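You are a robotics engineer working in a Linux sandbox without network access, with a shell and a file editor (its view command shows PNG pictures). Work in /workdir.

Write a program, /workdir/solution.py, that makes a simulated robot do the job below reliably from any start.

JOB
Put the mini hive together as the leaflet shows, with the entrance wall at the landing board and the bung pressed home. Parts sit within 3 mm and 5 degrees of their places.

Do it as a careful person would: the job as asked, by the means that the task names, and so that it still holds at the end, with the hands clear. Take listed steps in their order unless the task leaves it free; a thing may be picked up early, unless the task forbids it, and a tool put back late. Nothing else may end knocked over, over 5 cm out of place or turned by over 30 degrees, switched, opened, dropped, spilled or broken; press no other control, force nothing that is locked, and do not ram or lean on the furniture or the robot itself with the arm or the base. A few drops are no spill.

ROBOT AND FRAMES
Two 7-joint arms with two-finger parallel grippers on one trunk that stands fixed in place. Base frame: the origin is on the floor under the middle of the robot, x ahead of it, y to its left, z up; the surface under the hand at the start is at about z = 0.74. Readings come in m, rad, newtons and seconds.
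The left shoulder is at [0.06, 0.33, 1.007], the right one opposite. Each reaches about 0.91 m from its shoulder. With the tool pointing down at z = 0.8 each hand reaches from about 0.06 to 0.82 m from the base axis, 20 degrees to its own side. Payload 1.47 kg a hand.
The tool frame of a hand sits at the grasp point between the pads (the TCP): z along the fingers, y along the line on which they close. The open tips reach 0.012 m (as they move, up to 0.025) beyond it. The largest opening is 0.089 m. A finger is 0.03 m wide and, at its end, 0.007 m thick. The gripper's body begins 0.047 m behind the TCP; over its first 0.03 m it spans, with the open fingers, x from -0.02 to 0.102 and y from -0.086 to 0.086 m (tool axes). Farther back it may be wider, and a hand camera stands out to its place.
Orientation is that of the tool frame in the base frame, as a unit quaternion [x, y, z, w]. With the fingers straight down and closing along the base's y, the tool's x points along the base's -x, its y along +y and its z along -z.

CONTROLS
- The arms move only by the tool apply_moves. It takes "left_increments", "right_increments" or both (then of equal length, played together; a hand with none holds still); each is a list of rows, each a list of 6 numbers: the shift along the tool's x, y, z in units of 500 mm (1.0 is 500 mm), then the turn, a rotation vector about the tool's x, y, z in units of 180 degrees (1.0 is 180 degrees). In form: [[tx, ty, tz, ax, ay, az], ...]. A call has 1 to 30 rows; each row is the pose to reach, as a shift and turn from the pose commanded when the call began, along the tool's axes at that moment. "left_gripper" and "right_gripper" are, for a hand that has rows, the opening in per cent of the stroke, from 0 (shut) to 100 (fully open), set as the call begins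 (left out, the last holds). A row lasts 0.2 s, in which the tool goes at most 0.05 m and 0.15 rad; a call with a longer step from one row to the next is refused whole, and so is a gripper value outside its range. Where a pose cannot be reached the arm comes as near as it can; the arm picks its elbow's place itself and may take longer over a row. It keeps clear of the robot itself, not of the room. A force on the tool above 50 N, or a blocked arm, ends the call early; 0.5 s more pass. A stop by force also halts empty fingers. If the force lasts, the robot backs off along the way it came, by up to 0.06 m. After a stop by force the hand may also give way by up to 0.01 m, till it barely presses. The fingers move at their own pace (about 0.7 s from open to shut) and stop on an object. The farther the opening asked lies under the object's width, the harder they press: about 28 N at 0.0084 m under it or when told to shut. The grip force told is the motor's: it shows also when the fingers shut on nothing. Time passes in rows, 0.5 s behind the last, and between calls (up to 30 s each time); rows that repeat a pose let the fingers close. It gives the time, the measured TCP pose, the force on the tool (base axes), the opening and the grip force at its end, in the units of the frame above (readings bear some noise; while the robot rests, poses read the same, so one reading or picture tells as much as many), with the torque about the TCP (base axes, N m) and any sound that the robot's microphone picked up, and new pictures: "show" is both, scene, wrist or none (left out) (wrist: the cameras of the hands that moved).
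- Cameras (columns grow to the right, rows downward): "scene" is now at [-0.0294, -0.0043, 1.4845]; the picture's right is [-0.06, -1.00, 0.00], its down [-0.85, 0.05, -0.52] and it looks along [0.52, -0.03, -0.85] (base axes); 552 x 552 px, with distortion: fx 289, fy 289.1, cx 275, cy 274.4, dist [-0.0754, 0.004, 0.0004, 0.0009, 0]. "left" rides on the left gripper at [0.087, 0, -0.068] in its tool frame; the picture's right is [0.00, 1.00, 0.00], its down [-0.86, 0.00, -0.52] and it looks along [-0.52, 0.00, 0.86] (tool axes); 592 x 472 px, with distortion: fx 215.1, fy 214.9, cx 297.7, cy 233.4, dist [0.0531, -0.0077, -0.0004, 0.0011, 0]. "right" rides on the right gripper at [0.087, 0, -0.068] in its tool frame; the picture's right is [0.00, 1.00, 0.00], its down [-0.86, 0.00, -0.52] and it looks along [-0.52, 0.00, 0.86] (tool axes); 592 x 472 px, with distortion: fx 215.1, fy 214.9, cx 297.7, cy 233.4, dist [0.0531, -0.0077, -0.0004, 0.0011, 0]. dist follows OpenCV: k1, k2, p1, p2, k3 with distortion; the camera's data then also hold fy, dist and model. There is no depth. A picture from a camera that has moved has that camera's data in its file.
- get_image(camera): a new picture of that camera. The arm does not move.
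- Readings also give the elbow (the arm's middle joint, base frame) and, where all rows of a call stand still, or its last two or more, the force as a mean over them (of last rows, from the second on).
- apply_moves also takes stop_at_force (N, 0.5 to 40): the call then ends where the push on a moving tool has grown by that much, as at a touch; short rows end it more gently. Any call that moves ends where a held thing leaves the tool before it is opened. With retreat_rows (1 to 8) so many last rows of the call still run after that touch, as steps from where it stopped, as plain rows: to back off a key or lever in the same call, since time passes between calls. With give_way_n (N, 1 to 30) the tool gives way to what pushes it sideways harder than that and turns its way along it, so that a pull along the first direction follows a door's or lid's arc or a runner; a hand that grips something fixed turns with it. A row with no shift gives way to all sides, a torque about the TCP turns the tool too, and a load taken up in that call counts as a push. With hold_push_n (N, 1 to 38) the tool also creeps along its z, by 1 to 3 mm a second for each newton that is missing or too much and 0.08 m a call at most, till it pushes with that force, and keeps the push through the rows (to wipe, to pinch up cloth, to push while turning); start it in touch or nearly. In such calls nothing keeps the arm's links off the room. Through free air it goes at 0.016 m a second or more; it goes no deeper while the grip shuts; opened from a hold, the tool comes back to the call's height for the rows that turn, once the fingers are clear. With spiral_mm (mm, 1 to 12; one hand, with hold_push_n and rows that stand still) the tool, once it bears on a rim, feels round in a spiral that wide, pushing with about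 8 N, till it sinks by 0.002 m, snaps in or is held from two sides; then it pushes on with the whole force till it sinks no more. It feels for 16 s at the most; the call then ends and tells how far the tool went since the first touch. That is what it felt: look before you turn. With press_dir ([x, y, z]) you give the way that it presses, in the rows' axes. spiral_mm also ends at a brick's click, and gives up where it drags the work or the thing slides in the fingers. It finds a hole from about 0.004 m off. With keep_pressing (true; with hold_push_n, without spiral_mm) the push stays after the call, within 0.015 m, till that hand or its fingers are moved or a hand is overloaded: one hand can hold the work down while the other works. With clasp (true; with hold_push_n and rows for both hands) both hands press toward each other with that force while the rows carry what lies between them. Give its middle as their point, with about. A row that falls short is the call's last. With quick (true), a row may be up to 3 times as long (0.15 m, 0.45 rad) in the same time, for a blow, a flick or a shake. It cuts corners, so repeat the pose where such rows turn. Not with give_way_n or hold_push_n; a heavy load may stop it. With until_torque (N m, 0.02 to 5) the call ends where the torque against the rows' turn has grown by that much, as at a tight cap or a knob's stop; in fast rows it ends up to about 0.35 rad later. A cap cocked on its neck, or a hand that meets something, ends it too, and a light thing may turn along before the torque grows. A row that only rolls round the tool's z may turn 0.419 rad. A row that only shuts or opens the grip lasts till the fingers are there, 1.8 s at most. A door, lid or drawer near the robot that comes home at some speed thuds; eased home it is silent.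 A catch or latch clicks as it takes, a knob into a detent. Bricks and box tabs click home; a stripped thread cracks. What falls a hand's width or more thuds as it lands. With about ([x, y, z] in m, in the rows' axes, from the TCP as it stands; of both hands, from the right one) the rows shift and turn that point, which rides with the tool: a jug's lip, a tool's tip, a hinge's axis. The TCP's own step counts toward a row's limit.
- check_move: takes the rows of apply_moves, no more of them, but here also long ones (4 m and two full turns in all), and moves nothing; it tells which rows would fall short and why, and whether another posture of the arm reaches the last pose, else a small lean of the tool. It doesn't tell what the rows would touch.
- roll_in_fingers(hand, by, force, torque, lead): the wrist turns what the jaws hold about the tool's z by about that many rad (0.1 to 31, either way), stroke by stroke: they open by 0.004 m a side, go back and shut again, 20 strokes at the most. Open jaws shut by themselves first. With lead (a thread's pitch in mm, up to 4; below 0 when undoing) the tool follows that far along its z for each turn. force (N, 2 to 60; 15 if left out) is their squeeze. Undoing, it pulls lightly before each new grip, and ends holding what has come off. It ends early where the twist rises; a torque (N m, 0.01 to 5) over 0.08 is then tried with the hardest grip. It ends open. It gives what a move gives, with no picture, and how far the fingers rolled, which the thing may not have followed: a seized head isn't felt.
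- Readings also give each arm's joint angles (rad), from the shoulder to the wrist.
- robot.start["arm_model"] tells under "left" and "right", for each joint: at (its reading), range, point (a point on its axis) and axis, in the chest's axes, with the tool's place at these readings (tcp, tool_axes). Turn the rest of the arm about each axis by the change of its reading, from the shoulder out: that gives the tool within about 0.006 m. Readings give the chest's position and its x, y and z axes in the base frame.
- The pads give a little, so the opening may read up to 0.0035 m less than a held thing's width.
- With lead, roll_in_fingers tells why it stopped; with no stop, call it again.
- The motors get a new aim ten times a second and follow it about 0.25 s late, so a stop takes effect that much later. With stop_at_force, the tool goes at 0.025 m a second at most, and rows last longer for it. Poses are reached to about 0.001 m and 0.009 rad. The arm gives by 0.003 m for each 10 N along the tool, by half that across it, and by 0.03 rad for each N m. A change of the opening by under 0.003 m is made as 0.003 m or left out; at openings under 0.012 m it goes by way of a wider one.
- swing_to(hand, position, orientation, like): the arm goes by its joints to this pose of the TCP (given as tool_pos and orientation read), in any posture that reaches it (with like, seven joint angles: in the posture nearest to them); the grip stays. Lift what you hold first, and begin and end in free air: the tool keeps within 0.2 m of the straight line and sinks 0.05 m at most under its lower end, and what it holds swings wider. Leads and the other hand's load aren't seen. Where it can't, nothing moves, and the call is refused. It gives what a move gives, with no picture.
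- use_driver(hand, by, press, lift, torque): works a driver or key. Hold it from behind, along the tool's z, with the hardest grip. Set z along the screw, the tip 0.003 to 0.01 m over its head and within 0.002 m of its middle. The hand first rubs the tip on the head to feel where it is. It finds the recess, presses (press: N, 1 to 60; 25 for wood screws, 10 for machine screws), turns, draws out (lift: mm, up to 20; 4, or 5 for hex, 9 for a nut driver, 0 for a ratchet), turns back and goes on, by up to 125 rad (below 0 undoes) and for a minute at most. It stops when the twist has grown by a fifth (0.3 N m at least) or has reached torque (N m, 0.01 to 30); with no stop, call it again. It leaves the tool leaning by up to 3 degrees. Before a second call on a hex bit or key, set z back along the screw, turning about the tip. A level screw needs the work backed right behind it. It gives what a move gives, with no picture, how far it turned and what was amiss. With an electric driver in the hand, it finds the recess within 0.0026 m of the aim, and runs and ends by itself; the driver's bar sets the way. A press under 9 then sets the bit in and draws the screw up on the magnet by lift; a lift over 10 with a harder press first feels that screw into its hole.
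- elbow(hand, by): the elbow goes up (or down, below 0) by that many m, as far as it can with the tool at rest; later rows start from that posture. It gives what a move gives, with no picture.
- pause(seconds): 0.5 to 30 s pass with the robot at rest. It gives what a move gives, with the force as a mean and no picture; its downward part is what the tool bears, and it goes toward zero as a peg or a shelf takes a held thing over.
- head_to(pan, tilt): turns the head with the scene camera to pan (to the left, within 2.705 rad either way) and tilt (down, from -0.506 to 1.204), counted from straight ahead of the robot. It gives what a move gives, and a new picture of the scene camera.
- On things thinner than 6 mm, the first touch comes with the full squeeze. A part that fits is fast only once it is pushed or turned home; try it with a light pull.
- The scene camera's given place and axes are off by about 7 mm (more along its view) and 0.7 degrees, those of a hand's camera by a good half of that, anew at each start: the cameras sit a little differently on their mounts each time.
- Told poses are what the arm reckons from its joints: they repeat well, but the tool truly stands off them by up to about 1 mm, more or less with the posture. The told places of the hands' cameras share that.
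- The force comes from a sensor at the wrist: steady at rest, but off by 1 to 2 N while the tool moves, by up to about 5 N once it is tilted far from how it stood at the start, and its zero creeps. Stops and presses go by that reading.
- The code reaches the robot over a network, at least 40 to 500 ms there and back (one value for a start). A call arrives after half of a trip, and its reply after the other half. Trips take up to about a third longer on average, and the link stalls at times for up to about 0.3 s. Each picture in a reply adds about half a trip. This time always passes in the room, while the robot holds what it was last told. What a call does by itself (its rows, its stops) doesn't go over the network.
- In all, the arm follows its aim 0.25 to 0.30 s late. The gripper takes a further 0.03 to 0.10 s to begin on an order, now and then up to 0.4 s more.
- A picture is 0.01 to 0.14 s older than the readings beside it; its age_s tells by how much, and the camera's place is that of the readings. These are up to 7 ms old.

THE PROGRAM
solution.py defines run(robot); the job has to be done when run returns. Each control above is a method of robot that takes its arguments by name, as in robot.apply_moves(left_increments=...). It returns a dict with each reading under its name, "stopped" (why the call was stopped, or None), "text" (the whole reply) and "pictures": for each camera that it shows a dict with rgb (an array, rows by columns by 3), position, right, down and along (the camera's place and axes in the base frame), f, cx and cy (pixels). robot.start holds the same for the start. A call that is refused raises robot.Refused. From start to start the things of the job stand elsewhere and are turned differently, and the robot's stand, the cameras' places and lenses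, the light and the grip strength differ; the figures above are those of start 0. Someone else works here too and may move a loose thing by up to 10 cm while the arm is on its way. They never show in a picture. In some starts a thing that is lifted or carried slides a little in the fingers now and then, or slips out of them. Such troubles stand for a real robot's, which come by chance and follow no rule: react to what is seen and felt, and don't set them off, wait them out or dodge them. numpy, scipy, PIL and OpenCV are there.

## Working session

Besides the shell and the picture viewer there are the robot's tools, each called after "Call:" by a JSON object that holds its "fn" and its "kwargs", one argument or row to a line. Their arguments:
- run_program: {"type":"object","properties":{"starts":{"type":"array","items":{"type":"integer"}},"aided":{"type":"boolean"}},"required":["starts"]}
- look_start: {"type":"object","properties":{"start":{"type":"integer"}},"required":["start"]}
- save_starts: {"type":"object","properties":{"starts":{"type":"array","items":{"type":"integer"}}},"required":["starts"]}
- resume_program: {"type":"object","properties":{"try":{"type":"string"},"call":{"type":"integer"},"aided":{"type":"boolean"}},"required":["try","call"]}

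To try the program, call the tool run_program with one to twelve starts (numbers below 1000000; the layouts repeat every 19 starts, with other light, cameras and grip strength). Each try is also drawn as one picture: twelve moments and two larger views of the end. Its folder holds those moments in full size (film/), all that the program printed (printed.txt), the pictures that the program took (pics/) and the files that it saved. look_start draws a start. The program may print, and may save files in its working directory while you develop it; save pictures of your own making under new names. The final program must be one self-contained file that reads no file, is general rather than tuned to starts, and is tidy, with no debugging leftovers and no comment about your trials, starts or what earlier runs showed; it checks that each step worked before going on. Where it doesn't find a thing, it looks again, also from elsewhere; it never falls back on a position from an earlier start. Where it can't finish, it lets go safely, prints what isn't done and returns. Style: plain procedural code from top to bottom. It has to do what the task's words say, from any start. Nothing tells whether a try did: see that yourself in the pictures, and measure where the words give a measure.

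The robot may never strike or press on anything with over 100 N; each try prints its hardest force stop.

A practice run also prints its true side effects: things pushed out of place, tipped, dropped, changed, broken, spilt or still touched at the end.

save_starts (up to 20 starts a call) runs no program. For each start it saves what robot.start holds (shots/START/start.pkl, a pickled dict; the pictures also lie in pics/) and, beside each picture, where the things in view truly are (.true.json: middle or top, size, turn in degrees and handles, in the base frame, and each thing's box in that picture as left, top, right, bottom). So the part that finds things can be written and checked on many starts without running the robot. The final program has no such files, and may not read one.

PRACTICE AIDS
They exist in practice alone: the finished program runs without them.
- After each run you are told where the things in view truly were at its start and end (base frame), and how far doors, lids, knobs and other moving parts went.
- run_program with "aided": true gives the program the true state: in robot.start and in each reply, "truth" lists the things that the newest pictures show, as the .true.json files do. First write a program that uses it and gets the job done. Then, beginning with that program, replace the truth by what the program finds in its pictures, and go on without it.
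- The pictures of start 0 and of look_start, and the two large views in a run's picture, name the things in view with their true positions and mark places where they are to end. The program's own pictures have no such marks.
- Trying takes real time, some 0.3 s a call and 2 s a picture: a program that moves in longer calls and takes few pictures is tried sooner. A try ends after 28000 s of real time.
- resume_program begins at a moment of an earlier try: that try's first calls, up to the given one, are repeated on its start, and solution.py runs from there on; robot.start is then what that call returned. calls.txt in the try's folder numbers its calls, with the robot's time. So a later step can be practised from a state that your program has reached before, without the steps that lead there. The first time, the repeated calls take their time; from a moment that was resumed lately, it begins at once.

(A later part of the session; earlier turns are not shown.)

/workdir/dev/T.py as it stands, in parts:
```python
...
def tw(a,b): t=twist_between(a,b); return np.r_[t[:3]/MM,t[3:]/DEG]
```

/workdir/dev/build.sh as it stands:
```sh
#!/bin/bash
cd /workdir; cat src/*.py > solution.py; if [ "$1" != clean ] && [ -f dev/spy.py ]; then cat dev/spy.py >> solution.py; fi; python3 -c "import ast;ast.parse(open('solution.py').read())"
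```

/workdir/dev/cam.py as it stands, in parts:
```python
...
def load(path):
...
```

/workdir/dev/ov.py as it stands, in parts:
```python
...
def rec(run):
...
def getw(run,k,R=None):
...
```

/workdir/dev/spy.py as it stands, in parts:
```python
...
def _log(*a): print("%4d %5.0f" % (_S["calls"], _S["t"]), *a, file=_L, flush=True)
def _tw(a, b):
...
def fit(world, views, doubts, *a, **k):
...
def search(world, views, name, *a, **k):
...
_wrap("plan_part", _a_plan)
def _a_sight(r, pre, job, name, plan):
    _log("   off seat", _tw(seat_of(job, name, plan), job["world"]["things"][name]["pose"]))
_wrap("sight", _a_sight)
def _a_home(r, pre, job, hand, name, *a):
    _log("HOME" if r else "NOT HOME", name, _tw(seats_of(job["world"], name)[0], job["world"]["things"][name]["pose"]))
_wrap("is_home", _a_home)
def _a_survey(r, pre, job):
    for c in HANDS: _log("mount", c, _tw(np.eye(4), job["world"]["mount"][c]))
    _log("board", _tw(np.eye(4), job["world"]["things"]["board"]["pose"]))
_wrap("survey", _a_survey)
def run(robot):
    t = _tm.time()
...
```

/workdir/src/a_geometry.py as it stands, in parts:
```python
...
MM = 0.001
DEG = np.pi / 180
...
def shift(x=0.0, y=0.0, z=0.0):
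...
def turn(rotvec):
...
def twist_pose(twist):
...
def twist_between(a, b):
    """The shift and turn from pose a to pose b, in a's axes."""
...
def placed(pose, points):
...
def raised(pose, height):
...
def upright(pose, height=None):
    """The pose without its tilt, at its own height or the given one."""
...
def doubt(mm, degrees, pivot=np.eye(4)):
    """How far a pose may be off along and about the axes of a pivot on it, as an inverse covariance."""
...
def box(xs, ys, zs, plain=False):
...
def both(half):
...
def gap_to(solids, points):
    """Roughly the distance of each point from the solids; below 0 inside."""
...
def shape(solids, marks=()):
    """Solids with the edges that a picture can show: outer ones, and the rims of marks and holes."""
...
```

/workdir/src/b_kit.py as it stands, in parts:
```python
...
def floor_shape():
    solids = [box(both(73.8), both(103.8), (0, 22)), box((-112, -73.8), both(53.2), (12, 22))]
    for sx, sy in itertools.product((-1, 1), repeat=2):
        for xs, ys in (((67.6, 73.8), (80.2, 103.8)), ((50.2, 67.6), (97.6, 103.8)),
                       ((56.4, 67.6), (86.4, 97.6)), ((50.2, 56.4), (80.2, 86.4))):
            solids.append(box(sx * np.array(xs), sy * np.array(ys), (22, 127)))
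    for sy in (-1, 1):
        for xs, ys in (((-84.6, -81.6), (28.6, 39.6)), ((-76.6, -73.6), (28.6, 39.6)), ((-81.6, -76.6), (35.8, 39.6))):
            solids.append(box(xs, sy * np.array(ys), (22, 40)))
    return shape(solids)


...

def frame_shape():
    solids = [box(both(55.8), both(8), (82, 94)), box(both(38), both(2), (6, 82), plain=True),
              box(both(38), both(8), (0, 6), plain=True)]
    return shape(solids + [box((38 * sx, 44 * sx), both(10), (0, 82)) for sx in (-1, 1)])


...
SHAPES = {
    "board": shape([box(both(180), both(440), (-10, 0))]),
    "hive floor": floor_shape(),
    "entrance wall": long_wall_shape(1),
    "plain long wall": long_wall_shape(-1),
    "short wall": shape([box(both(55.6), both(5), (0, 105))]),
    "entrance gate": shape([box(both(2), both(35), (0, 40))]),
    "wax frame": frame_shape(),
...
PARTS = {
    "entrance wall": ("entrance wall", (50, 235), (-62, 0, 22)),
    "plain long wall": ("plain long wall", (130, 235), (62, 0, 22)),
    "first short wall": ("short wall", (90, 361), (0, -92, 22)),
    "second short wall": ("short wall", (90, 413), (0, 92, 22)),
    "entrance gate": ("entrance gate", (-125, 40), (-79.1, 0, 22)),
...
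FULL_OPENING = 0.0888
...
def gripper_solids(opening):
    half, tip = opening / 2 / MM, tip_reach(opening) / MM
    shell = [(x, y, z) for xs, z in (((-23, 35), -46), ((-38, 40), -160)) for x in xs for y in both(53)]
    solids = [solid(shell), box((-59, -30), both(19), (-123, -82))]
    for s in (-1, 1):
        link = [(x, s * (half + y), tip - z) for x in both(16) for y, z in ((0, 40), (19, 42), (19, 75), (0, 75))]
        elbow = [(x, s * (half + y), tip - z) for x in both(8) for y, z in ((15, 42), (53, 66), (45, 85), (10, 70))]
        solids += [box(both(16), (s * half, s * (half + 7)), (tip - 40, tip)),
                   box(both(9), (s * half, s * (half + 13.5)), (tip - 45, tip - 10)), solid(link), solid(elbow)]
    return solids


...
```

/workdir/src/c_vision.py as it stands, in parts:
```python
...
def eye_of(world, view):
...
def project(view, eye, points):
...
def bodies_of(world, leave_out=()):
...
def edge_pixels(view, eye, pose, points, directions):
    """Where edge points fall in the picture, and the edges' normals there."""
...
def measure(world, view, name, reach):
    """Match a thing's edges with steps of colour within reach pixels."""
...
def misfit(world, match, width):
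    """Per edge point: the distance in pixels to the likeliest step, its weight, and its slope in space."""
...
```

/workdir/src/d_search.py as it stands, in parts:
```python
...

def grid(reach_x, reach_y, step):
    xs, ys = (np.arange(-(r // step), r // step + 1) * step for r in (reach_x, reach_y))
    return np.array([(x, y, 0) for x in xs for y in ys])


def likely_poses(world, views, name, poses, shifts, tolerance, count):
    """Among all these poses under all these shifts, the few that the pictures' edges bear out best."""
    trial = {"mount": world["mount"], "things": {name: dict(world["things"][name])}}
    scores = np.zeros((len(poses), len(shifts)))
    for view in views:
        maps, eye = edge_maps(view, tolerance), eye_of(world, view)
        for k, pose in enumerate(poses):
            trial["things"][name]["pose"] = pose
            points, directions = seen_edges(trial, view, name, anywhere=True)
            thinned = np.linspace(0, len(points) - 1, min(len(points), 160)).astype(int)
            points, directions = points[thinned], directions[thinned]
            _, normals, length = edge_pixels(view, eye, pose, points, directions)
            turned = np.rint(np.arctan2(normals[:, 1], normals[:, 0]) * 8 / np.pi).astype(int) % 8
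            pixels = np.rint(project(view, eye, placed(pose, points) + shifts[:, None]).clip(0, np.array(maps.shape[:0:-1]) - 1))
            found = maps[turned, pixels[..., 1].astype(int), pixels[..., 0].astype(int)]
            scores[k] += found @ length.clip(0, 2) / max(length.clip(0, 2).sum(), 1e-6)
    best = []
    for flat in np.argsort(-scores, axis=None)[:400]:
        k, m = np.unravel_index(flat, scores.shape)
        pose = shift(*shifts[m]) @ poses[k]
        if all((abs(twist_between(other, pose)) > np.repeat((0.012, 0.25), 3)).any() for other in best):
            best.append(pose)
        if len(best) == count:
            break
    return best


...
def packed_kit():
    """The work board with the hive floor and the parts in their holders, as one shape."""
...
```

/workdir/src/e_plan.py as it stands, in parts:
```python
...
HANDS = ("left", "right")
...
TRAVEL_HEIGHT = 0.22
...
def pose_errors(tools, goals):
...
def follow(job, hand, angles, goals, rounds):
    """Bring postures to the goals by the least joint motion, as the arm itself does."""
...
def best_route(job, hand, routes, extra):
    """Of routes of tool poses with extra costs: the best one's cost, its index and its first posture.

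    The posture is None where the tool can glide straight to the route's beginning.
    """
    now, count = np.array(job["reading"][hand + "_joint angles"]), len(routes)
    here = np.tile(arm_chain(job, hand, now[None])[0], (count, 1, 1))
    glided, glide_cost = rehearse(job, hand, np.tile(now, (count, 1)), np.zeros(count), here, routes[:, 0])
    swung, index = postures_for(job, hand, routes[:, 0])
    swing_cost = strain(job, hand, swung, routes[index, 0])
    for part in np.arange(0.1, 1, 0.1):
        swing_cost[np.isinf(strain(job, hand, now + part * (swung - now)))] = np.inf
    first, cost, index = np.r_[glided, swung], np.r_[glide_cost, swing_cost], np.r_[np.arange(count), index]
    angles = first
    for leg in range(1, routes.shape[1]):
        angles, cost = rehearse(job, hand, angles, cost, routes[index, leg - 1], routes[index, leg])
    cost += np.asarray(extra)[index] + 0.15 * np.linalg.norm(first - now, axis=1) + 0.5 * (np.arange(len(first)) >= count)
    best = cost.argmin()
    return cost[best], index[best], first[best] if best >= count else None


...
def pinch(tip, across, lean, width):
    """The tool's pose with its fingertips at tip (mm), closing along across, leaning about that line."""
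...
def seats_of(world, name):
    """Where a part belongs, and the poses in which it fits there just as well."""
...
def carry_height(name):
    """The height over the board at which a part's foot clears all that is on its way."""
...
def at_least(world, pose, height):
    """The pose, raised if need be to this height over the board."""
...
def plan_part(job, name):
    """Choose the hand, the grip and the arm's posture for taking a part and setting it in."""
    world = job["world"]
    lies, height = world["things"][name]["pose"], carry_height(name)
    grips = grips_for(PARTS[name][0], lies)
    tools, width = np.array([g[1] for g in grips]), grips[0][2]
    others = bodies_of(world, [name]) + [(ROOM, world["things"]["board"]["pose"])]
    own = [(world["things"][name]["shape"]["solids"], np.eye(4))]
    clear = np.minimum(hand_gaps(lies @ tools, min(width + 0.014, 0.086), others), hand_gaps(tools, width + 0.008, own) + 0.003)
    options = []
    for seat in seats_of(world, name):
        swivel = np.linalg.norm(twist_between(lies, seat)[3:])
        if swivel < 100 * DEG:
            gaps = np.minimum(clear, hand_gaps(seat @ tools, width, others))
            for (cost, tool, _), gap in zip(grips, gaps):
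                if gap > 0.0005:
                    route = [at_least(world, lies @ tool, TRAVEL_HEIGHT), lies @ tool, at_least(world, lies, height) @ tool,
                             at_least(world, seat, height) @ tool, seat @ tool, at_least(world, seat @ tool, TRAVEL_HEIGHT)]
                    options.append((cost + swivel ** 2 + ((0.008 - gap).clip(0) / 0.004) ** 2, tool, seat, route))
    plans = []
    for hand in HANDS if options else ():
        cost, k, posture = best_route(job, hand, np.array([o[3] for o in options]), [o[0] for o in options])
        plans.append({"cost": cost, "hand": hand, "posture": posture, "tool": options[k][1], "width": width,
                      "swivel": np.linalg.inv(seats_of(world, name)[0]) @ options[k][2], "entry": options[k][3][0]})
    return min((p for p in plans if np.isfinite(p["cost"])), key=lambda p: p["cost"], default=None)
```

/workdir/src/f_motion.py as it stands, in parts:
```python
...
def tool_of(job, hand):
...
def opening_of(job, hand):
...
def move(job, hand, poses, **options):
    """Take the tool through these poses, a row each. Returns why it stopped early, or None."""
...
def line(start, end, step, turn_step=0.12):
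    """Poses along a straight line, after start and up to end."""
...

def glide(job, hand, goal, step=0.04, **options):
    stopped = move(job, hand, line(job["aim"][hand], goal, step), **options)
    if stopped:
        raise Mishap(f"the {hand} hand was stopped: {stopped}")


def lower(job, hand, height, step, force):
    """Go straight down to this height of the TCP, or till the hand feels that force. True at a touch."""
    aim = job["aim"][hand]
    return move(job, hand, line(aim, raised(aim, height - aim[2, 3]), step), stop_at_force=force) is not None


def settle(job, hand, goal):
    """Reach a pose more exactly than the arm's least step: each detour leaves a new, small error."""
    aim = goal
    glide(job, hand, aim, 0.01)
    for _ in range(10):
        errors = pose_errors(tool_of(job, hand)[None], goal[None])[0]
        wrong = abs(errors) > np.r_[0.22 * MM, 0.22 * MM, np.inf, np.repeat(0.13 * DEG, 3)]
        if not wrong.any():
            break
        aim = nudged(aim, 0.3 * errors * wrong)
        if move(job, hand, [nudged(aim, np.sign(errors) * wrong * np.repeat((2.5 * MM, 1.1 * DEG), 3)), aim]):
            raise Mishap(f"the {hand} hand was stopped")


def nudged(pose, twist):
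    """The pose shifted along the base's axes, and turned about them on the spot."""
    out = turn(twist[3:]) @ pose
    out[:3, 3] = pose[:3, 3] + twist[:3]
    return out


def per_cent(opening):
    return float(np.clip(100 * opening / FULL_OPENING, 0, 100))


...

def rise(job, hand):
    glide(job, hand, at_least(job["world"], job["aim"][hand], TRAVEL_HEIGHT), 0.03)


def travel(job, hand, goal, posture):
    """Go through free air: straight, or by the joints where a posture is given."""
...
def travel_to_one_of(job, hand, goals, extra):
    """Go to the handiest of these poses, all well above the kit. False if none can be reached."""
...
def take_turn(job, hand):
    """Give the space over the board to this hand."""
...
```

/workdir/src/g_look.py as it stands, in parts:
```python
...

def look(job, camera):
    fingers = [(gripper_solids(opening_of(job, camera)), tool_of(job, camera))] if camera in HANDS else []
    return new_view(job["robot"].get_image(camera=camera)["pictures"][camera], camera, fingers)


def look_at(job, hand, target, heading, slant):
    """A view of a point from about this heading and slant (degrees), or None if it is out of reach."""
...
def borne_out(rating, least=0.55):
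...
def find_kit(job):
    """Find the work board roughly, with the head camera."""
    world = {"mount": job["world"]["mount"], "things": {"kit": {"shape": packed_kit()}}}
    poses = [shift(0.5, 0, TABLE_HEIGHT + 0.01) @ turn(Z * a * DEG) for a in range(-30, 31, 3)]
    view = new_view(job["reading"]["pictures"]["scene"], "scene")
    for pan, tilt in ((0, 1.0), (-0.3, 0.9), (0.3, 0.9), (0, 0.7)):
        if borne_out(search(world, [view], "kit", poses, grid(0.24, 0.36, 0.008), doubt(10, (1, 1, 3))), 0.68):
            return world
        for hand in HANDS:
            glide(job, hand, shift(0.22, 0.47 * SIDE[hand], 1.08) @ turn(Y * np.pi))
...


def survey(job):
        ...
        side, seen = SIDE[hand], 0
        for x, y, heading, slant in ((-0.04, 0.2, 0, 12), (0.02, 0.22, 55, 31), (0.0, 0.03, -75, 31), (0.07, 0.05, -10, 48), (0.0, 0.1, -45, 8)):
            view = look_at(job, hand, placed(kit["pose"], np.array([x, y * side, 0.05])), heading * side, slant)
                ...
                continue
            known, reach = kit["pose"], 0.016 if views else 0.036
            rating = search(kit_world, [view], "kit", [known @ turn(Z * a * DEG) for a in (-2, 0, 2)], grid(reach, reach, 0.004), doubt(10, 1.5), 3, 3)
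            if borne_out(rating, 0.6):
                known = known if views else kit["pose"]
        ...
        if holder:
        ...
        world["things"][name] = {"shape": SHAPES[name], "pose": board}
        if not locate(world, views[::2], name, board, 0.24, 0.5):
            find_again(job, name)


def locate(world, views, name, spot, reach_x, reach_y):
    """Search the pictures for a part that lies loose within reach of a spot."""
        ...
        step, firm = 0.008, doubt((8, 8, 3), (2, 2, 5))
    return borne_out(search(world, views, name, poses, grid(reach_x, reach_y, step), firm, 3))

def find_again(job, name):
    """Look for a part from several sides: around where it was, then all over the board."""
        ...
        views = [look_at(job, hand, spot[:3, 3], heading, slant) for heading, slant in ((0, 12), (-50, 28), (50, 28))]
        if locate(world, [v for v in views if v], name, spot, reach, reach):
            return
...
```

View /tmp/a.png

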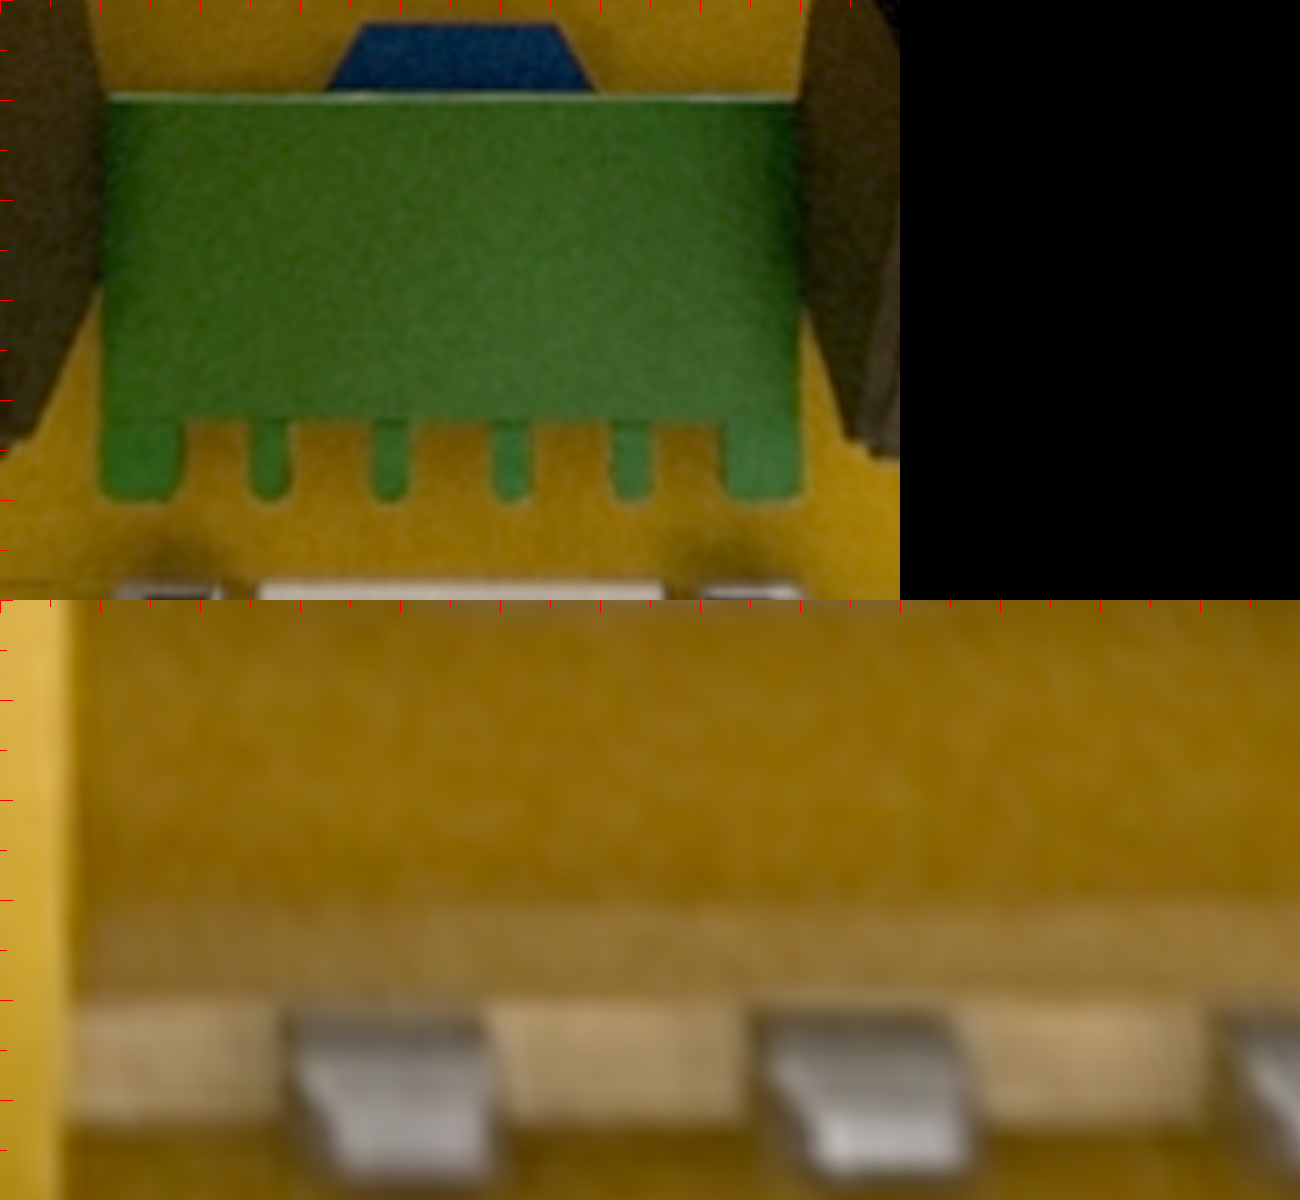

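```bash
cd /workdir; python3 - <<'E'
p='src/b_kit.py'; s=open(p).read()
s=s.replace('''def frame_shape():''','''def gate_shape():
    teeth = [box(both(2), (low * sy, high * sy), (0, 8)) for low, high in ((4, 8), (16, 20), (27, 35)) for sy in (-1, 1)]
    return shape([box(both(2), both(35), (8, 40))] + teeth)


def frame_shape():''').replace('shape([box(both(2), both(35), (0, 40))]),','gate_shape(),')
s=s.replace('(((-23, 35), -46), ((-38, 40), -160))','(((-23, 25), -46), ((-30, 37), -56), ((-38, 40), -160))')
open(p,'w').write(s)
E
cd dev; cat > dims2.py <<'E'
from ov import *
from dims import edge_report
run='011_start2'; R=rec(run)
import T
def per(ks,name,minn=10):
    # each view has its own world; pool residuals
    acc={}
    for k in ks:
        w,vs,names=getw(run,k,R)
        if name not in names: continue
        for v in vs:
            for it in range(1): fit(w,[v],{name:doubt(1,0.15)},(3,))
            E=w['things'][name]['shape']['edges']; lut={tuple(e[0].round(6)):e for e in E}
            m=measure(w,v,name,5)
            if not m: continue
            off,wt,P,sl=misfit(w,m,2.5); sl=sl@w['things'][name]['pose'][:3,:3]
            for p,o,kk,g,sh in zip(m['points'],off,wt,sl,m['share']):
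                e=lut[tuple(p.round(6))]; ax=int(abs(e[1]).argmax())
                if abs(e[1][ax])<0.999: continue
                oth=[i for i in range(3) if i!=ax]; sym=lambda i: i==1 or (i==0 and abs(p[0])<0.0740 and p[2]>0.021 and name=='hive floor') or (i==0 and name not in('hive floor','entrance wall','plain long wall'))
                key=('xyz'[ax],)+tuple(round(abs(p[i])*1e3 if sym(i) else p[i]*1e3,1) for i in oth)
                sg=np.array([np.sign(p[i]) if sym(i) else 1 for i in oth])
                acc.setdefault(key,[]).append([*(g[oth]*sg*1e-3),o,kk*sh,sh])
    out=[]
    for key in sorted(acc):
        a=np.array(acc[key])
        if a[:,4].sum()<minn: continue
        J=a[:,:2]; k=a[:,3]; H=(J*k[:,None]).T@J+np.eye(2)*1.0; x=np.linalg.solve(H,(J*k[:,None]).T@a[:,2])
        out.append('%s%s n%d q%.1f (%+.1f %+.1f)'%(key[0],tuple(map(float,key[1:])),a[:,4].sum(),k.sum()/a[:,4].sum(),*x))
    print(name+':',' | '.join(out))
if __name__=='__main__':
    per(range(15,84),'hive floor',60); per(range(84,125),'hive floor',60)
E
python3 dims2.py
```

```text
hive floor: x(80.2, 127.0) n346 q0.9 (-0.1 -0.1) | x(86.4, 127.0) n434 q0.9 (-0.1 -0.1) | x(97.6, 127.0) n115 q0.9 (-0.1 +0.0) | x(103.8, 22.0) n605 q1.0 (-0.0 -0.4) | x(103.8, 127.0) n580 q1.0 (+0.1 +0.1) | y(-112.0, 22.0) n87 q0.8 (+0.4 -0.2) | y(50.2, 127.0) n334 q1.0 (-0.1 -0.0) | y(56.4, 127.0) n437 q0.9 (-0.2 +0.1) | y(67.6, 127.0) n154 q1.0 (+0.0 +0.1) | y(73.8, 0.0) n266 q0.8 (-0.1 +0.0) | y(73.8, 22.0) n751 q1.0 (+0.1 -0.7) | y(73.8, 127.0) n606 q0.9 (+0.2 +0.0) | z(50.2, 80.2) n615 q0.9 (-0.1 -0.1) | z(50.2, 86.4) n643 q0.9 (-0.1 +0.2) | z(50.2, 97.6) n521 q0.9 (+0.0 -0.3) | z(50.2, 103.8) n507 q0.8 (+0.1 +0.2) | z(56.4, 80.2) n262 q0.8 (+0.3 +0.0) | z(67.6, 80.2) n238 q0.9 (-0.3 -0.1) | z(73.8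, 80.2) n517 q0.9 (-0.1 -0.0) | z(73.8, 103.8) n363 q0.8 (-0.2 -0.0)
hive floor: x(28.6, 40.0) n64 q0.7 (-0.3 -0.2) | x(39.6, 40.0) n101 q0.8 (+0.3 -0.6) | x(53.2, 22.0) n357 q0.3 (+0.9 +0.3) | y(-112.0, 12.0) n708 q1.0 (+0.3 -0.5) | y(-112.0, 22.0) n741 q0.9 (-0.2 +0.2) | y(-84.6, 40.0) n155 q0.5 (+0.8 +0.2) | y(-81.6, 40.0) n91 q0.7 (-0.1 -0.1) | y(-76.6, 40.0) n89 q0.8 (+0.3 +0.3) | y(73.6, 40.0) n131 q0.8 (+0.0 +0.1) | y(73.8, 22.0) n272 q0.6 (+0.0 +0.7) | z(-112.0, 53.2) n99 q0.5 (-1.0 +0.0) | z(-84.6, 28.6) n199 q0.5 (+1.0 -0.6) | z(-84.6, 39.6) n201 q0.9 (+0.6 +0.1) | z(-81.6, 28.6) n197 q0.9 (+0.5 -0.1) | z(-76.6, 28.6) n194 q0.7 (+3.4 +0.9) | z(-73.8, 103.8) n183 q0.9 (-0.0 -0.5) | z(67.6, 80.2) n798 q0.7 (+0.9 -0.8) | z(73.6, 28.6) n192 q0.6 (+1.7 -0.1) | z(73.8, 80.2) n876 q1.0 (-0.4 +0.2) | z(73.8, 103.8) n1170 q0.9 (+0.4 -0.2)
```

```bash
cd /workdir/dev; cat >> T.py <<'E'
def rectify(w,v,pose,o,ax,ay,nx,ny,s=10,g=0.7):
    u,t=np.meshgrid(np.arange(nx*s)/s,np.arange(ny*s)/s); P=(np.array(o)+u[...,None]*ax+t[...,None]*ay)*MM
    px=project(v,eye_of(w,v),placed(pose,P)).astype(np.float32); im=cv2.remap(v['image'],px[...,0],px[...,1],cv2.INTER_CUBIC).clip(0,255)
    I=Image.fromarray((255*(im/im.max())**g).astype(np.uint8)); d=ImageDraw.Draw(I)
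    for k in range(0,nx): d.line([k*s,0,k*s,16 if k%10==0 else 9 if k%5==0 else 4],fill='red')
    for k in range(0,ny): d.line([0,k*s,16 if k%10==0 else 9 if k%5==0 else 4,k*s],fill='red')
    return I
E
python3 - <<'E'
from T import *
w,views=pickle.load(open('/tmp/w0.pkl','rb'))
v=[v for v in views if '004_start0/pics/009' in v['path']][0]; F=w['things']['hive floor']['pose']
A=rectify(w,v,F,(-70,60,22),-Y,-X,120,50,s=12,g=1.2)
B=rectify(w,v,F,(-70,45,40),-Y,-X,90,20,s=16,g=1.0)
W=Image.new('RGB',(1440,600+320)); W.paste(A,(0,0)); W.paste(B,(0,600)); W.save('/tmp/a.png')
E
```

```text
(no output)
```

View /tmp/a.png

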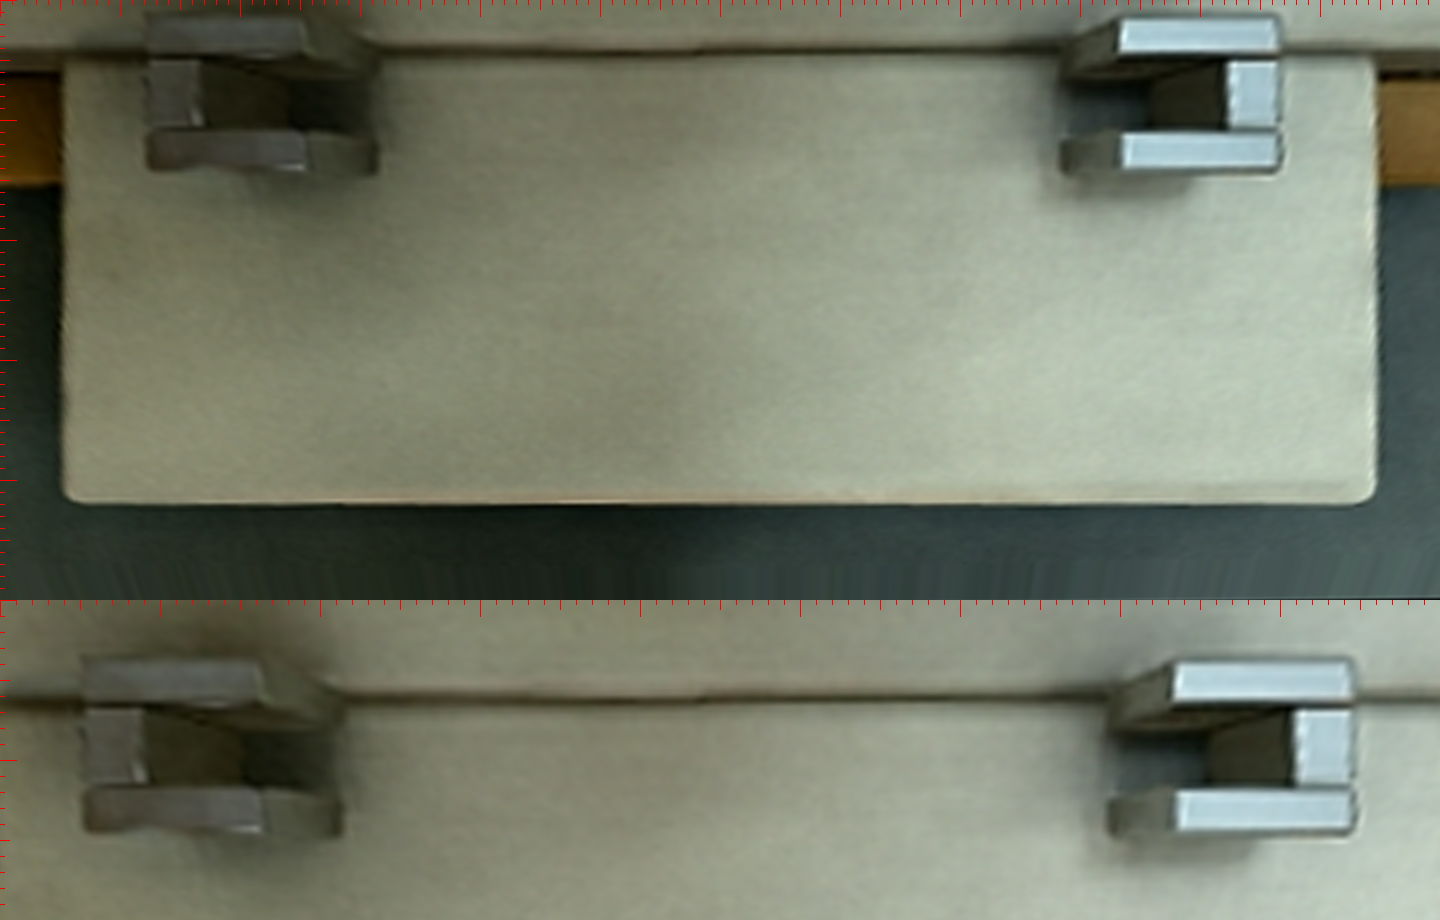

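```bash
cd /workdir; python3 - <<'E'
p='src/b_kit.py'; s=open(p).read()
s=s.replace('both(53.2)','both(54.7)'); open(p,'w').write(s)

p='src/d_search.py'; s=open(p).read()
s=s.replace('''def grid(reach_x, reach_y, step):
    xs, ys = (np.arange(-(r // step), r // step + 1) * step for r in (reach_x, reach_y))
    return np.array([(x, y, 0) for x in xs for y in ys])
''','''def grid(reach, step):
    """Shifts that fill a box of this reach along x, y and z."""
    return step * np.array(list(itertools.product(*(range(-round(r / step), round(r / step) + 1) for r in reach))))
''')
old=s[s.index("            thinned = np.linspace"):s.index("    best = []")]
new='''            thinned = np.linspace(0, len(points) - 1, min(len(points), 120)).astype(int)
            points, directions = points[thinned], directions[thinned]
            _, normals, length = edge_pixels(view, eye, pose, points, directions)
            turned = np.rint(np.arctan2(normals[:, 1], normals[:, 0]) * 8 / np.pi).astype(int) % 8
            to_pixels = eye[:3, :3] @ view["lens"].T
            at = ((placed(pose, points) - eye[:3, 3]) @ to_pixels).T.astype(np.float32)[:, None]
            cols, rows, depth = at + (shifts @ to_pixels).T.astype(np.float32)[..., None]
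            depth = depth.clip(1e-4)
            cols = (cols / depth + 0.5).clip(0, maps.shape[2] - 1).astype(np.int32)
            rows = (rows / depth + 0.5).clip(0, maps.shape[1] - 1).astype(np.int32)
            scores[k] += maps[turned, rows, cols] @ length.clip(0, 2) / max(length.clip(0, 2).sum(), 1e-6)
'''
s=s.replace(old,new); open(p,'w').write(s)

p='src/e_plan.py'; s=open(p).read()
s=s.replace('0.5 * (np.arange(len(first)) >= count)','1.5 * (np.arange(len(first)) >= count)')
s=s.replace('plans.append({"cost": cost,','plans.append({"cost": cost + 0.7 * (hand in job["parked"]),')
open(p,'w').write(s)

p='src/f_motion.py'; s=open(p).read()
old=s[s.index('def glide('):s.index('def lower(')]
new='''def glide(job, hand, goals, step=0.04, opening=None):
    """Go straight to a pose, or from one to the next of several, with nothing in the way."""
    poses, start = [], job["aim"][hand]
    for goal in np.reshape(goals, (-1, 4, 4)):
        if not np.allclose(start, goal, atol=1e-4):
            poses, start = poses + line(start, goal, step), goal
    options = {} if opening is None else {hand + "_gripper": float(np.clip(100 * opening / FULL_OPENING, 0, 100))}
    stopped = move(job, hand, poses or [start] * len(options), **options)
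    if stopped:
        raise Mishap(f"the {hand} hand was stopped: {stopped}")


def set_fingers(job, hand, opening):
    glide(job, hand, [], opening=opening)


'''
s=s.replace(old,new)
old=s[s.index('def settle('):s.index('def nudged(')]
new='''def settle(job, hand, goal, point, length):
    """Bring a point that rides with the tool, and a line of this length through it, exactly to their goal.

    The arm makes no step under about 1 mm or half a degree, but each detour leaves a new small error.
    """
    aim = goal
    glide(job, hand, aim, 0.01)
    for _ in range(8):
        errors = pose_errors((tool_of(job, hand) @ shift(*point))[None], (goal @ shift(*point))[None])[0]
        wrong = abs(errors) * (1, 1, 0, 0, 0, length / 2) > (0.24 * MM, 0.24 * MM, 1, 1, 1, 0.18 * MM)
        if not wrong.any():
            break
        aim = nudged(aim, 0.5 * errors * wrong)
        glide(job, hand, [nudged(aim, np.sign(errors) * wrong * np.repeat((2.4 * MM, 1.1 * DEG), 3)), aim])


'''
s=s.replace(old,new)
old=s[s.index('def per_cent('):s.index('def rise(')]
s=s.replace(old,'')
s=s.replace('''def rise(job, hand):
    glide(job, hand, at_least(job["world"], job["aim"][hand], TRAVEL_HEIGHT), 0.03)''','''def rise(job, hand):
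    glide(job, hand, at_least(job["world"], job["aim"][hand], TRAVEL_HEIGHT))''')
open(p,'w').write(s)

p='src/g_look.py'; s=open(p).read()
s=s.replace('grid(0.24, 0.36, 0.008)','grid((0.24, 0.36, 0), 0.008)')
s=s.replace('((-0.04, 0.2, 0, 12), (0.02, 0.22, 55, 31), (0.0, 0.03, -75, 31), (0.07, 0.05, -10, 48), (0.0, 0.1, -45, 8))','((0.03, 0.05, -30, 48), (-0.04, 0.16, 0, 10), (0.02, 0.24, 35, 31), (0, 0.08, 95, 20))')
s=s.replace('0.016 if views else 0.036','0.02 if views else 0.036').replace('grid(reach, reach, 0.004)','grid((reach, reach, 0.016), 0.004)')
s=s.replace('locate(world, views[::2], name, board, 0.24, 0.5)','locate(world, views[1::2], name, board, (0.24, 0.5, 0))')
s=s.replace('def locate(world, views, name, spot, reach_x, reach_y):','def locate(world, views, name, spot, reach):')
s=s.replace('''    return borne_out(search(world, views, name, poses, grid(reach_x, reach_y, step), firm, 3))''','''    shifts, size = grid(reach, step), world["things"][name]["shape"]["high"][:2].min()
    for solids, pose in bodies_of(world, ("board", name)):
        shifts = shifts[gap_to(solids, placed(np.linalg.inv(pose), rest[:3, 3] + 5 * MM * Z + shifts)) > size - 0.01]
    return borne_out(search(world, views, name, poses, shifts, firm, 3))''')
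s=s.replace('name, spot, reach, reach)','name, spot, (reach, reach, 0))')
open(p,'w').write(s)
E
cat > src/h_build.py <<'E'
# ---------------------------------------------------------------- building

# kind: how high over its seat a part meets its guides and the play it has there along x and y (mm),
# and by how much it may sag or swivel as the fingers take it (degrees)
FITS = {
    "entrance wall": (105, (0.6, 0.8), 0.15), "plain long wall": (105, (0.6, 0.8), 0.15), "short wall": (105, (0.8, 0.6), 0.15),
    "entrance gate": (18, (0.5, 0.8), 0.25), "wax frame": (15, (1.0, 1.5), 0.3), "frame feeder": (15, (1.0, 1.5), 0.3),
    "crown board": (0, (2.0, 2.0), 1.0), "cork bung": (6, (0.8, 0.8), 2.0), "hive roof": (21, (1.5, 1.5), 0.6),
}
# Where to try, in units of that play, when a part meets the rim of its guides.
TRIALS = ((0, 0), (0, 0), (1.2, 0), (-1.2, 0), (0, 1.2), (0, -1.2), (1.2, 1.2), (-1.2, -1.2), (1.2, -1.2), (-1.2, 1.2),
          (2.4, 0), (-2.4, 0), (0, 2.4), (0, -2.4))


def still_there(job, name, views):
    """Refine a lying part's pose from these pictures; fails if it is not where it was."""
    world, part = job["world"], job["world"]["things"][name]
    before = part["pose"]
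    firm = doubt(2, (5, 5, 1), shift(z=0.01)) if name == "cork bung" else doubt((3, 3, 0.7), (0.1, 0.1, 1.5))
    if not borne_out(fit(world, views, {name: firm})[name]):
        part["pose"] = before
        raise Mishap(f"the {name} is not where it was")


def check_grip(job, name, plan):
    if not -0.005 < opening_of(job, plan["hand"]) - plan["width"] < 0.003:
        raise Mishap(f"the {name} is not between the fingers")


def take(job, name, plan):
    """Grip a part and lift it."""
    world, hand, part = job["world"], plan["hand"], job["world"]["things"][name]
    travel(job, hand, plan["entry"], plan["posture"])
    still_there(job, name, [look(job, hand)])
    glide(job, hand, raised(part["pose"] @ plan["tool"], 0.045), opening=min(plan["width"] + 0.014, 0.086))
    still_there(job, name, [look(job, hand)])
    goal = part["pose"] @ plan["tool"]
    glide(job, hand, raised(goal, 0.045))
    if lower(job, hand, goal[2, 3], 0.005, 6):
        raise Mishap(f"the fingers met something beside the {name}")
    # The pads centre and square a flat part, but leave it as it lies within their plane.
    keep = (1, 0, 1, 0, 1, name == "entrance gate")
    plan["tool"] = plan["tool"] @ twist_pose(twist_between(goal, tool_of(job, hand)) * keep)
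    plan["origin"] = part["pose"]
    set_fingers(job, hand, 0)
    check_grip(job, name, plan)
    glide(job, hand, raised(goal, 0.02), 0.007)
    glide(job, hand, raised(goal, at_least(world, part["pose"], carry_height(name))[2, 3] - part["pose"][2, 3]), 0.03)


def sight(job, name, plan):
    """From one picture, find where the hive stands and how the held part sits. Returns the tool's pose on the part."""
    world, hand, part = job["world"], plan["hand"], job["world"]["things"][name]
    check_grip(job, name, plan)
    view, tool, sag = look(job, hand), tool_of(job, hand), FITS[PARTS[name][0]][2]
    slid = [tool @ turn(Y * a * DEG) @ np.linalg.inv(plan["tool"]) for a in range(-24, 25, 2)]
    shifts = grid((0.018, 0, 0.018), 0.0015) @ tool[:3, :3].T
    if_slid = search(world, [view], name, slid, shifts, doubt((2, 0.4, 2), (sag, 1, sag), plan["tool"]), count=3)
    slid_grip = np.linalg.inv(part["pose"]) @ tool
    part["pose"] = tool @ np.linalg.inv(plan["tool"])
    as_gripped = fit(world, [view], {name: doubt(0.4, sag, plan["tool"])})[name]
    if borne_out(if_slid) and if_slid[0] > as_gripped[0] + 0.08:
        plan["tool"], part["pose"] = slid_grip, tool @ np.linalg.inv(slid_grip)
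    find_hive(job, view, name)
    return np.linalg.inv(part["pose"]) @ tool


def find_hive(job, view, name):
    """Measure what the part is to sit on, and let the hive's other parts follow."""
    things, base = job["world"]["things"], "crown board" if name == "cork bung" else "hive floor"
    before = things[base]["pose"]
    rating = fit(job["world"], [view], {base: doubt((1.5, 1.5, 1), (0.08, 0.08, 0.5))})[base]
    change = things[base]["pose"] @ np.linalg.inv(before) if borne_out(rating) and rating[1] > 40 else np.eye(4)
    things[base]["pose"] = before
    for member in ["hive floor"] + job["done"]:
        things[member]["pose"] = change @ things[member]["pose"]


def seat_of(job, name, plan):
    return seats_of(job["world"], name)[0] @ plan["swivel"]


def sink(job, hand, bottom, mouth):
    """Lower the held part by feel, slowly where it may meet something. Returns the height that is left."""
    touched = lower(job, hand, bottom + mouth - 0.006, 0.001, 3.5)
    if not touched or tool_of(job, hand)[2, 3] < bottom + mouth - 0.004:
        for _ in range(3):
            if job["aim"][hand][2, 3] > bottom + 0.012:
                lower(job, hand, bottom + 0.005, 0.004, 9)
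            elif tool_of(job, hand)[2, 3] > bottom + 0.0015:
                lower(job, hand, bottom - 0.004, 0.001, 6)
    return tool_of(job, hand)[2, 3] - bottom


def set_in(job, name, plan):
    """Carry the held part to the hive and lower it into its seat."""
    world, hand = job["world"], plan["hand"]
    mouth, play, _ = FITS[PARTS[name][0]]
    mouth, size = mouth * MM, world["things"][name]["shape"]["high"]
    stand_off = shift(x=-0.015 if name == "entrance gate" else 0)
    glide(job, hand, at_least(world, seat_of(job, name, plan) @ stand_off, carry_height(name)) @ plan["tool"], 0.03)
    grip = sight(job, name, plan)
    glide(job, hand, at_least(world, seat_of(job, name, plan), carry_height(name)) @ grip)
    lower(job, hand, (seat_of(job, name, plan) @ grip)[2, 3] + mouth + 0.005, 0.005, 5)
    for trial in TRIALS:
        grip = sight(job, name, plan)
        goal = seat_of(job, name, plan) @ shift(*np.multiply(trial, play) * MM) @ grip
        glide(job, hand, raised(goal, mouth + 0.005), 0.01)
        if min(play) < 1.2:
            settle(job, hand, raised(goal, mouth + 0.005), np.linalg.inv(grip)[:3, 3], 2 * size[:2].max())
        if sink(job, hand, goal[2, 3], mouth) < (0.008 if name == "cork bung" else 0.003):
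            return
        glide(job, hand, raised(job["aim"][hand], goal[2, 3] + mouth + 0.005 - job["aim"][hand][2, 3]), 0.005)
    raise Mishap(f"the {name} does not go in")


def let_go(job, plan):
    hand = plan["hand"]
    set_fingers(job, hand, plan["width"] + 0.005)
    glide(job, hand, raised(job["aim"][hand], 0.045), 0.01)
    set_fingers(job, hand, FULL_OPENING)


def is_home(job, name, plan):
    """Whether the part is seen to sit in its seat."""
    world, view = job["world"], look(job, plan["hand"])
    world["things"][name]["pose"] = seat_of(job, name, plan)
    find_hive(job, view, name)
    rating = fit(world, [view], {name: doubt(1.5, 0.7)})[name]
    off = twist_between(seat_of(job, name, plan), world["things"][name]["pose"])
    return borne_out(rating) and np.linalg.norm(off[:3]) < 2.5 * MM and np.linalg.norm(off[3:]) < 3 * DEG


def press_bung(job, hand):
    """Press the bung home with the shut fingertips."""
    world = job["world"]
    top = seats_of(world, "cork bung")[0] @ shift(z=0.019)
    tips = [top @ pinch(0 * Z, turn(Z * k * 30 * DEG)[:3, 0], 0, 0) for k in range(12)]
    glide(job, hand, at_least(world, job["aim"][hand], TRAVEL_HEIGHT), opening=0)
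    if not travel_to_one_of(job, hand, [at_least(world, tip, TRAVEL_HEIGHT) for tip in tips], np.zeros(12)):
        raise Mishap("the bung is out of reach")
    lower(job, hand, tips[0][2, 3] + 0.012, 0.005, 6) or lower(job, hand, tips[0][2, 3] - 0.003, 0.002, 6)
    move(job, hand, [job["aim"][hand]] * 20, hold_push_n=38)
    job["aim"][hand] = tool_of(job, hand)
    glide(job, hand, raised(job["aim"][hand], 0.05), 0.01)
    set_fingers(job, hand, FULL_OPENING)


def install(job, name):
    for _ in range(4):
        plan = plan_part(job, name)
        if plan is None:
            raise Mishap(f"the {name} is out of reach")
        take_turn(job, plan["hand"])
        try:
            take(job, name, plan)
        except Mishap:
            let_go(job, plan)
            find_again(job, name)
            continue
        set_in(job, name, plan)
        let_go(job, plan)
        if name == "cork bung":
            press_bung(job, plan["hand"])
        home = is_home(job, name, plan)
        rise(job, plan["hand"])
        return home
    raise Mishap(f"the {name} could not be taken")


E
python3 - <<'E'
p='/workdir/dev/spy.py'; s=open(p).read()
s=s.replace('def _a_home(r, pre, job, hand, name, *a):','def _a_home(r, pre, job, name, *a):')
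s=s.replace('''def _a_sight(r, pre, job, name, plan):
    _log("   off seat", _tw(seat_of(job, name, plan), job["world"]["things"][name]["pose"]))
''','''def _a_sight(r, pre, job, name, plan):
    if "_t" not in plan: plan["_t"] = pre["t"]
    _log("   off seat", _tw(seat_of(job, name, plan), job["world"]["things"][name]["pose"]), "" if pre["t"] is plan["tool"] else "SLID " + _tw(pre["t"], plan["tool"]))
_a_sight0 = _a_sight
def _a_sight(r, pre, job, name, plan):
    return {"t": plan["tool"]} if pre is None else _a_sight0(r, pre, job, name, plan)
_a_sight.pre = 1
_M = Mishap
class Mishap(_M):
    def __init__(s, *a): _M.__init__(s, *a); _log("MISHAP", *a)
''')
open(p,'w').write(s)
E
cd dev; cat > t_survey.py <<'E'
from ov import *
import sys
run=sys.argv[1]; R=rec(run); K=packed_kit()
w0,vs,_=getw(run,0,R); kit={'shape':K,'pose':upright(w0['things']['kit']['pose'],0.75)}; kw={'mount':{c:np.eye(4) for c in ('left','right','scene')},'things':{'kit':kit}}
views=[]
for k in range(1,len(R)):
    if R[k]['names']!=['kit'] or len(R[k]['views'])>1: break
    view=getw(run,k,R)[1][0]; view['own']=np.eye(4)
    known,reach=kit['pose'],0.02 if views else 0.036; t=time.time()
    r=search(kw,[view],'kit',[known@turn(Z*a*DEG) for a in (-2,0,2)],grid((reach,reach,0.016),0.004),doubt(10,1.5),3,3)
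    print(view['camera'],np.round(r,2),tw(np.eye(4),kit['pose']),'%.1f'%(time.time()-t))
    known=known if views else kit['pose']
    view['own']=np.linalg.inv(view['told'])@known@np.linalg.inv(kit['pose'])@view['told']; views.append(view); kit['pose']=known
print(fit(kw,views,{'kit':doubt(10,1.5)},(3,3,3),True),tw(np.eye(4),kit['pose']),[tw(np.eye(4),kw['mount'][c]) for c in HANDS])
print(np.array([tw(np.eye(4),v['own']) for v in views]))
w=getw(run,12,R)[0]; w['mount']=kw['mount']; b=upright(kit['pose'])
for n in ('hive roof','crown board','cork bung'):
    w['things'][n]={'shape':SHAPES[n],'pose':b}; t=time.time(); print(n,locate(w,views[1::2],n,b,(0.24,0.5,0)),tw(np.eye(4),w['things'][n]['pose']),time.time()-t)
E
python3 t_survey.py 011_start2
```

```text
right [  0.83 630.14] [467.18 -51.97 740.75   0.29  -0.     0.22] 0.6
right [  0.81 406.49] [467.65 -53.35 741.36   0.27  -0.12   0.34] 0.4
right [  0.81 886.44] [473.27 -46.97 740.75   0.07   0.16   0.29] 0.7
right [  0.83 920.55] [474.92 -50.97 742.49   0.19   0.21   0.33] 0.6
right [  0.53 640.35] [472.52 -53.25 742.19   0.43   1.19   1.41] 0.6
left [   0.83 1471.71] [463.34 -48.15 751.89  -0.56   0.16  -0.11] 0.7
left [   0.84 1207.69] [462.12 -54.48 750.82  -0.66  -0.23  -0.33] 0.6
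left [   0.85 1055.59] [470.61 -43.66 748.93   0.11   0.49  -0.27] 0.6
left [   0.84 1111.3 ] [463.25 -46.66 747.51  -0.46   0.51  -0.38] 0.6
left [   0.82 1178.31] [467.4  -44.09 751.38  -0.23   0.49  -0.11] 0.6
{'kit': (np.float64(0.8385390422587947), np.float64(9026.093159249453))} [469.52 -49.98 749.47  -0.    -0.01  -0.05] [array([-5.58,  4.26,  2.33, -0.29,  0.57,  0.07]), array([ 4.54,  1.42, -9.19, -0.07, -0.39,  0.18])]
[[-0.04  0.32 -0.28 -0.05  0.06  0.03]
 [-0.07  0.44  0.1  -0.06 -0.02  0.02]
 [ 0.35 -0.25 -0.21  0.05  0.05  0.03]
 [-0.41 -0.46  0.08 -0.06 -0.04 -0.08]
 [ 0.21 -0.04  0.22  0.11 -0.05  0.01]
 [ 0.58  0.27 -0.48  0.07  0.01 -0.01]
 [-0.32  0.42  0.36 -0.11  0.04 -0.02]
 [-0.11 -0.39  0.11  0.05 -0.05 -0.02]
 [-0.09 -0.07  0.1  -0.09  0.04  0.08]
 [-0.11 -0.18 -0.07  0.07 -0.03 -0.04]]
hive roof True [ 560.27 -340.62  749.08    0.09   -0.71    0.03] 3.1649816036224365
crown board True [ 372.03 -339.69  750.22    0.52   -0.57  179.93] 2.5321505069732666
cork bung False [ 307.2  -149.76  743.89   33.69   31.65  -86.26] 9.927750587463379
```

```bash
cd /workdir; python3 - <<'E'
p='src/g_look.py'; s=open(p).read()
s=s.replace('''        for x, y, heading, slant in ((0.03, 0.05, -30, 48), (-0.04, 0.16, 0, 10), (0.02, 0.24, 35, 31), (0, 0.08, 95, 20)):
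            view = look_at(job, hand, placed(kit["pose"], np.array([x, y * side, 0.05])), heading * side, slant)
            if view is None:
                continue
''','''        for x, y, heading, slant in SURVEY:
            view = seen < 4 and look_at(job, hand, placed(kit["pose"], np.array([x, y * side, 0.05])), heading * side, slant)
            if not view:
                continue
''').replace('borne_out(rating, 0.6)','borne_out(rating, 0.68)')
s=s.replace('''def look(job, camera):''','''# Views for the left hand, mirrored for the right: the spot on the board, the heading and the slant.
SURVEY = ((0.03, 0.05, -30, 48), (-0.06, 0.16, 0, 10), (0.02, 0.24, 35, 31), (-0.03, 0.1, 95, 20),
          (0.05, 0.05, 60, 31), (0, 0.1, 10, 31), (0.05, 0, -60, 20))


def look(job, camera):''')
open(p,'w').write(s)
E
dev/build.sh
```

```text
(no output)
```

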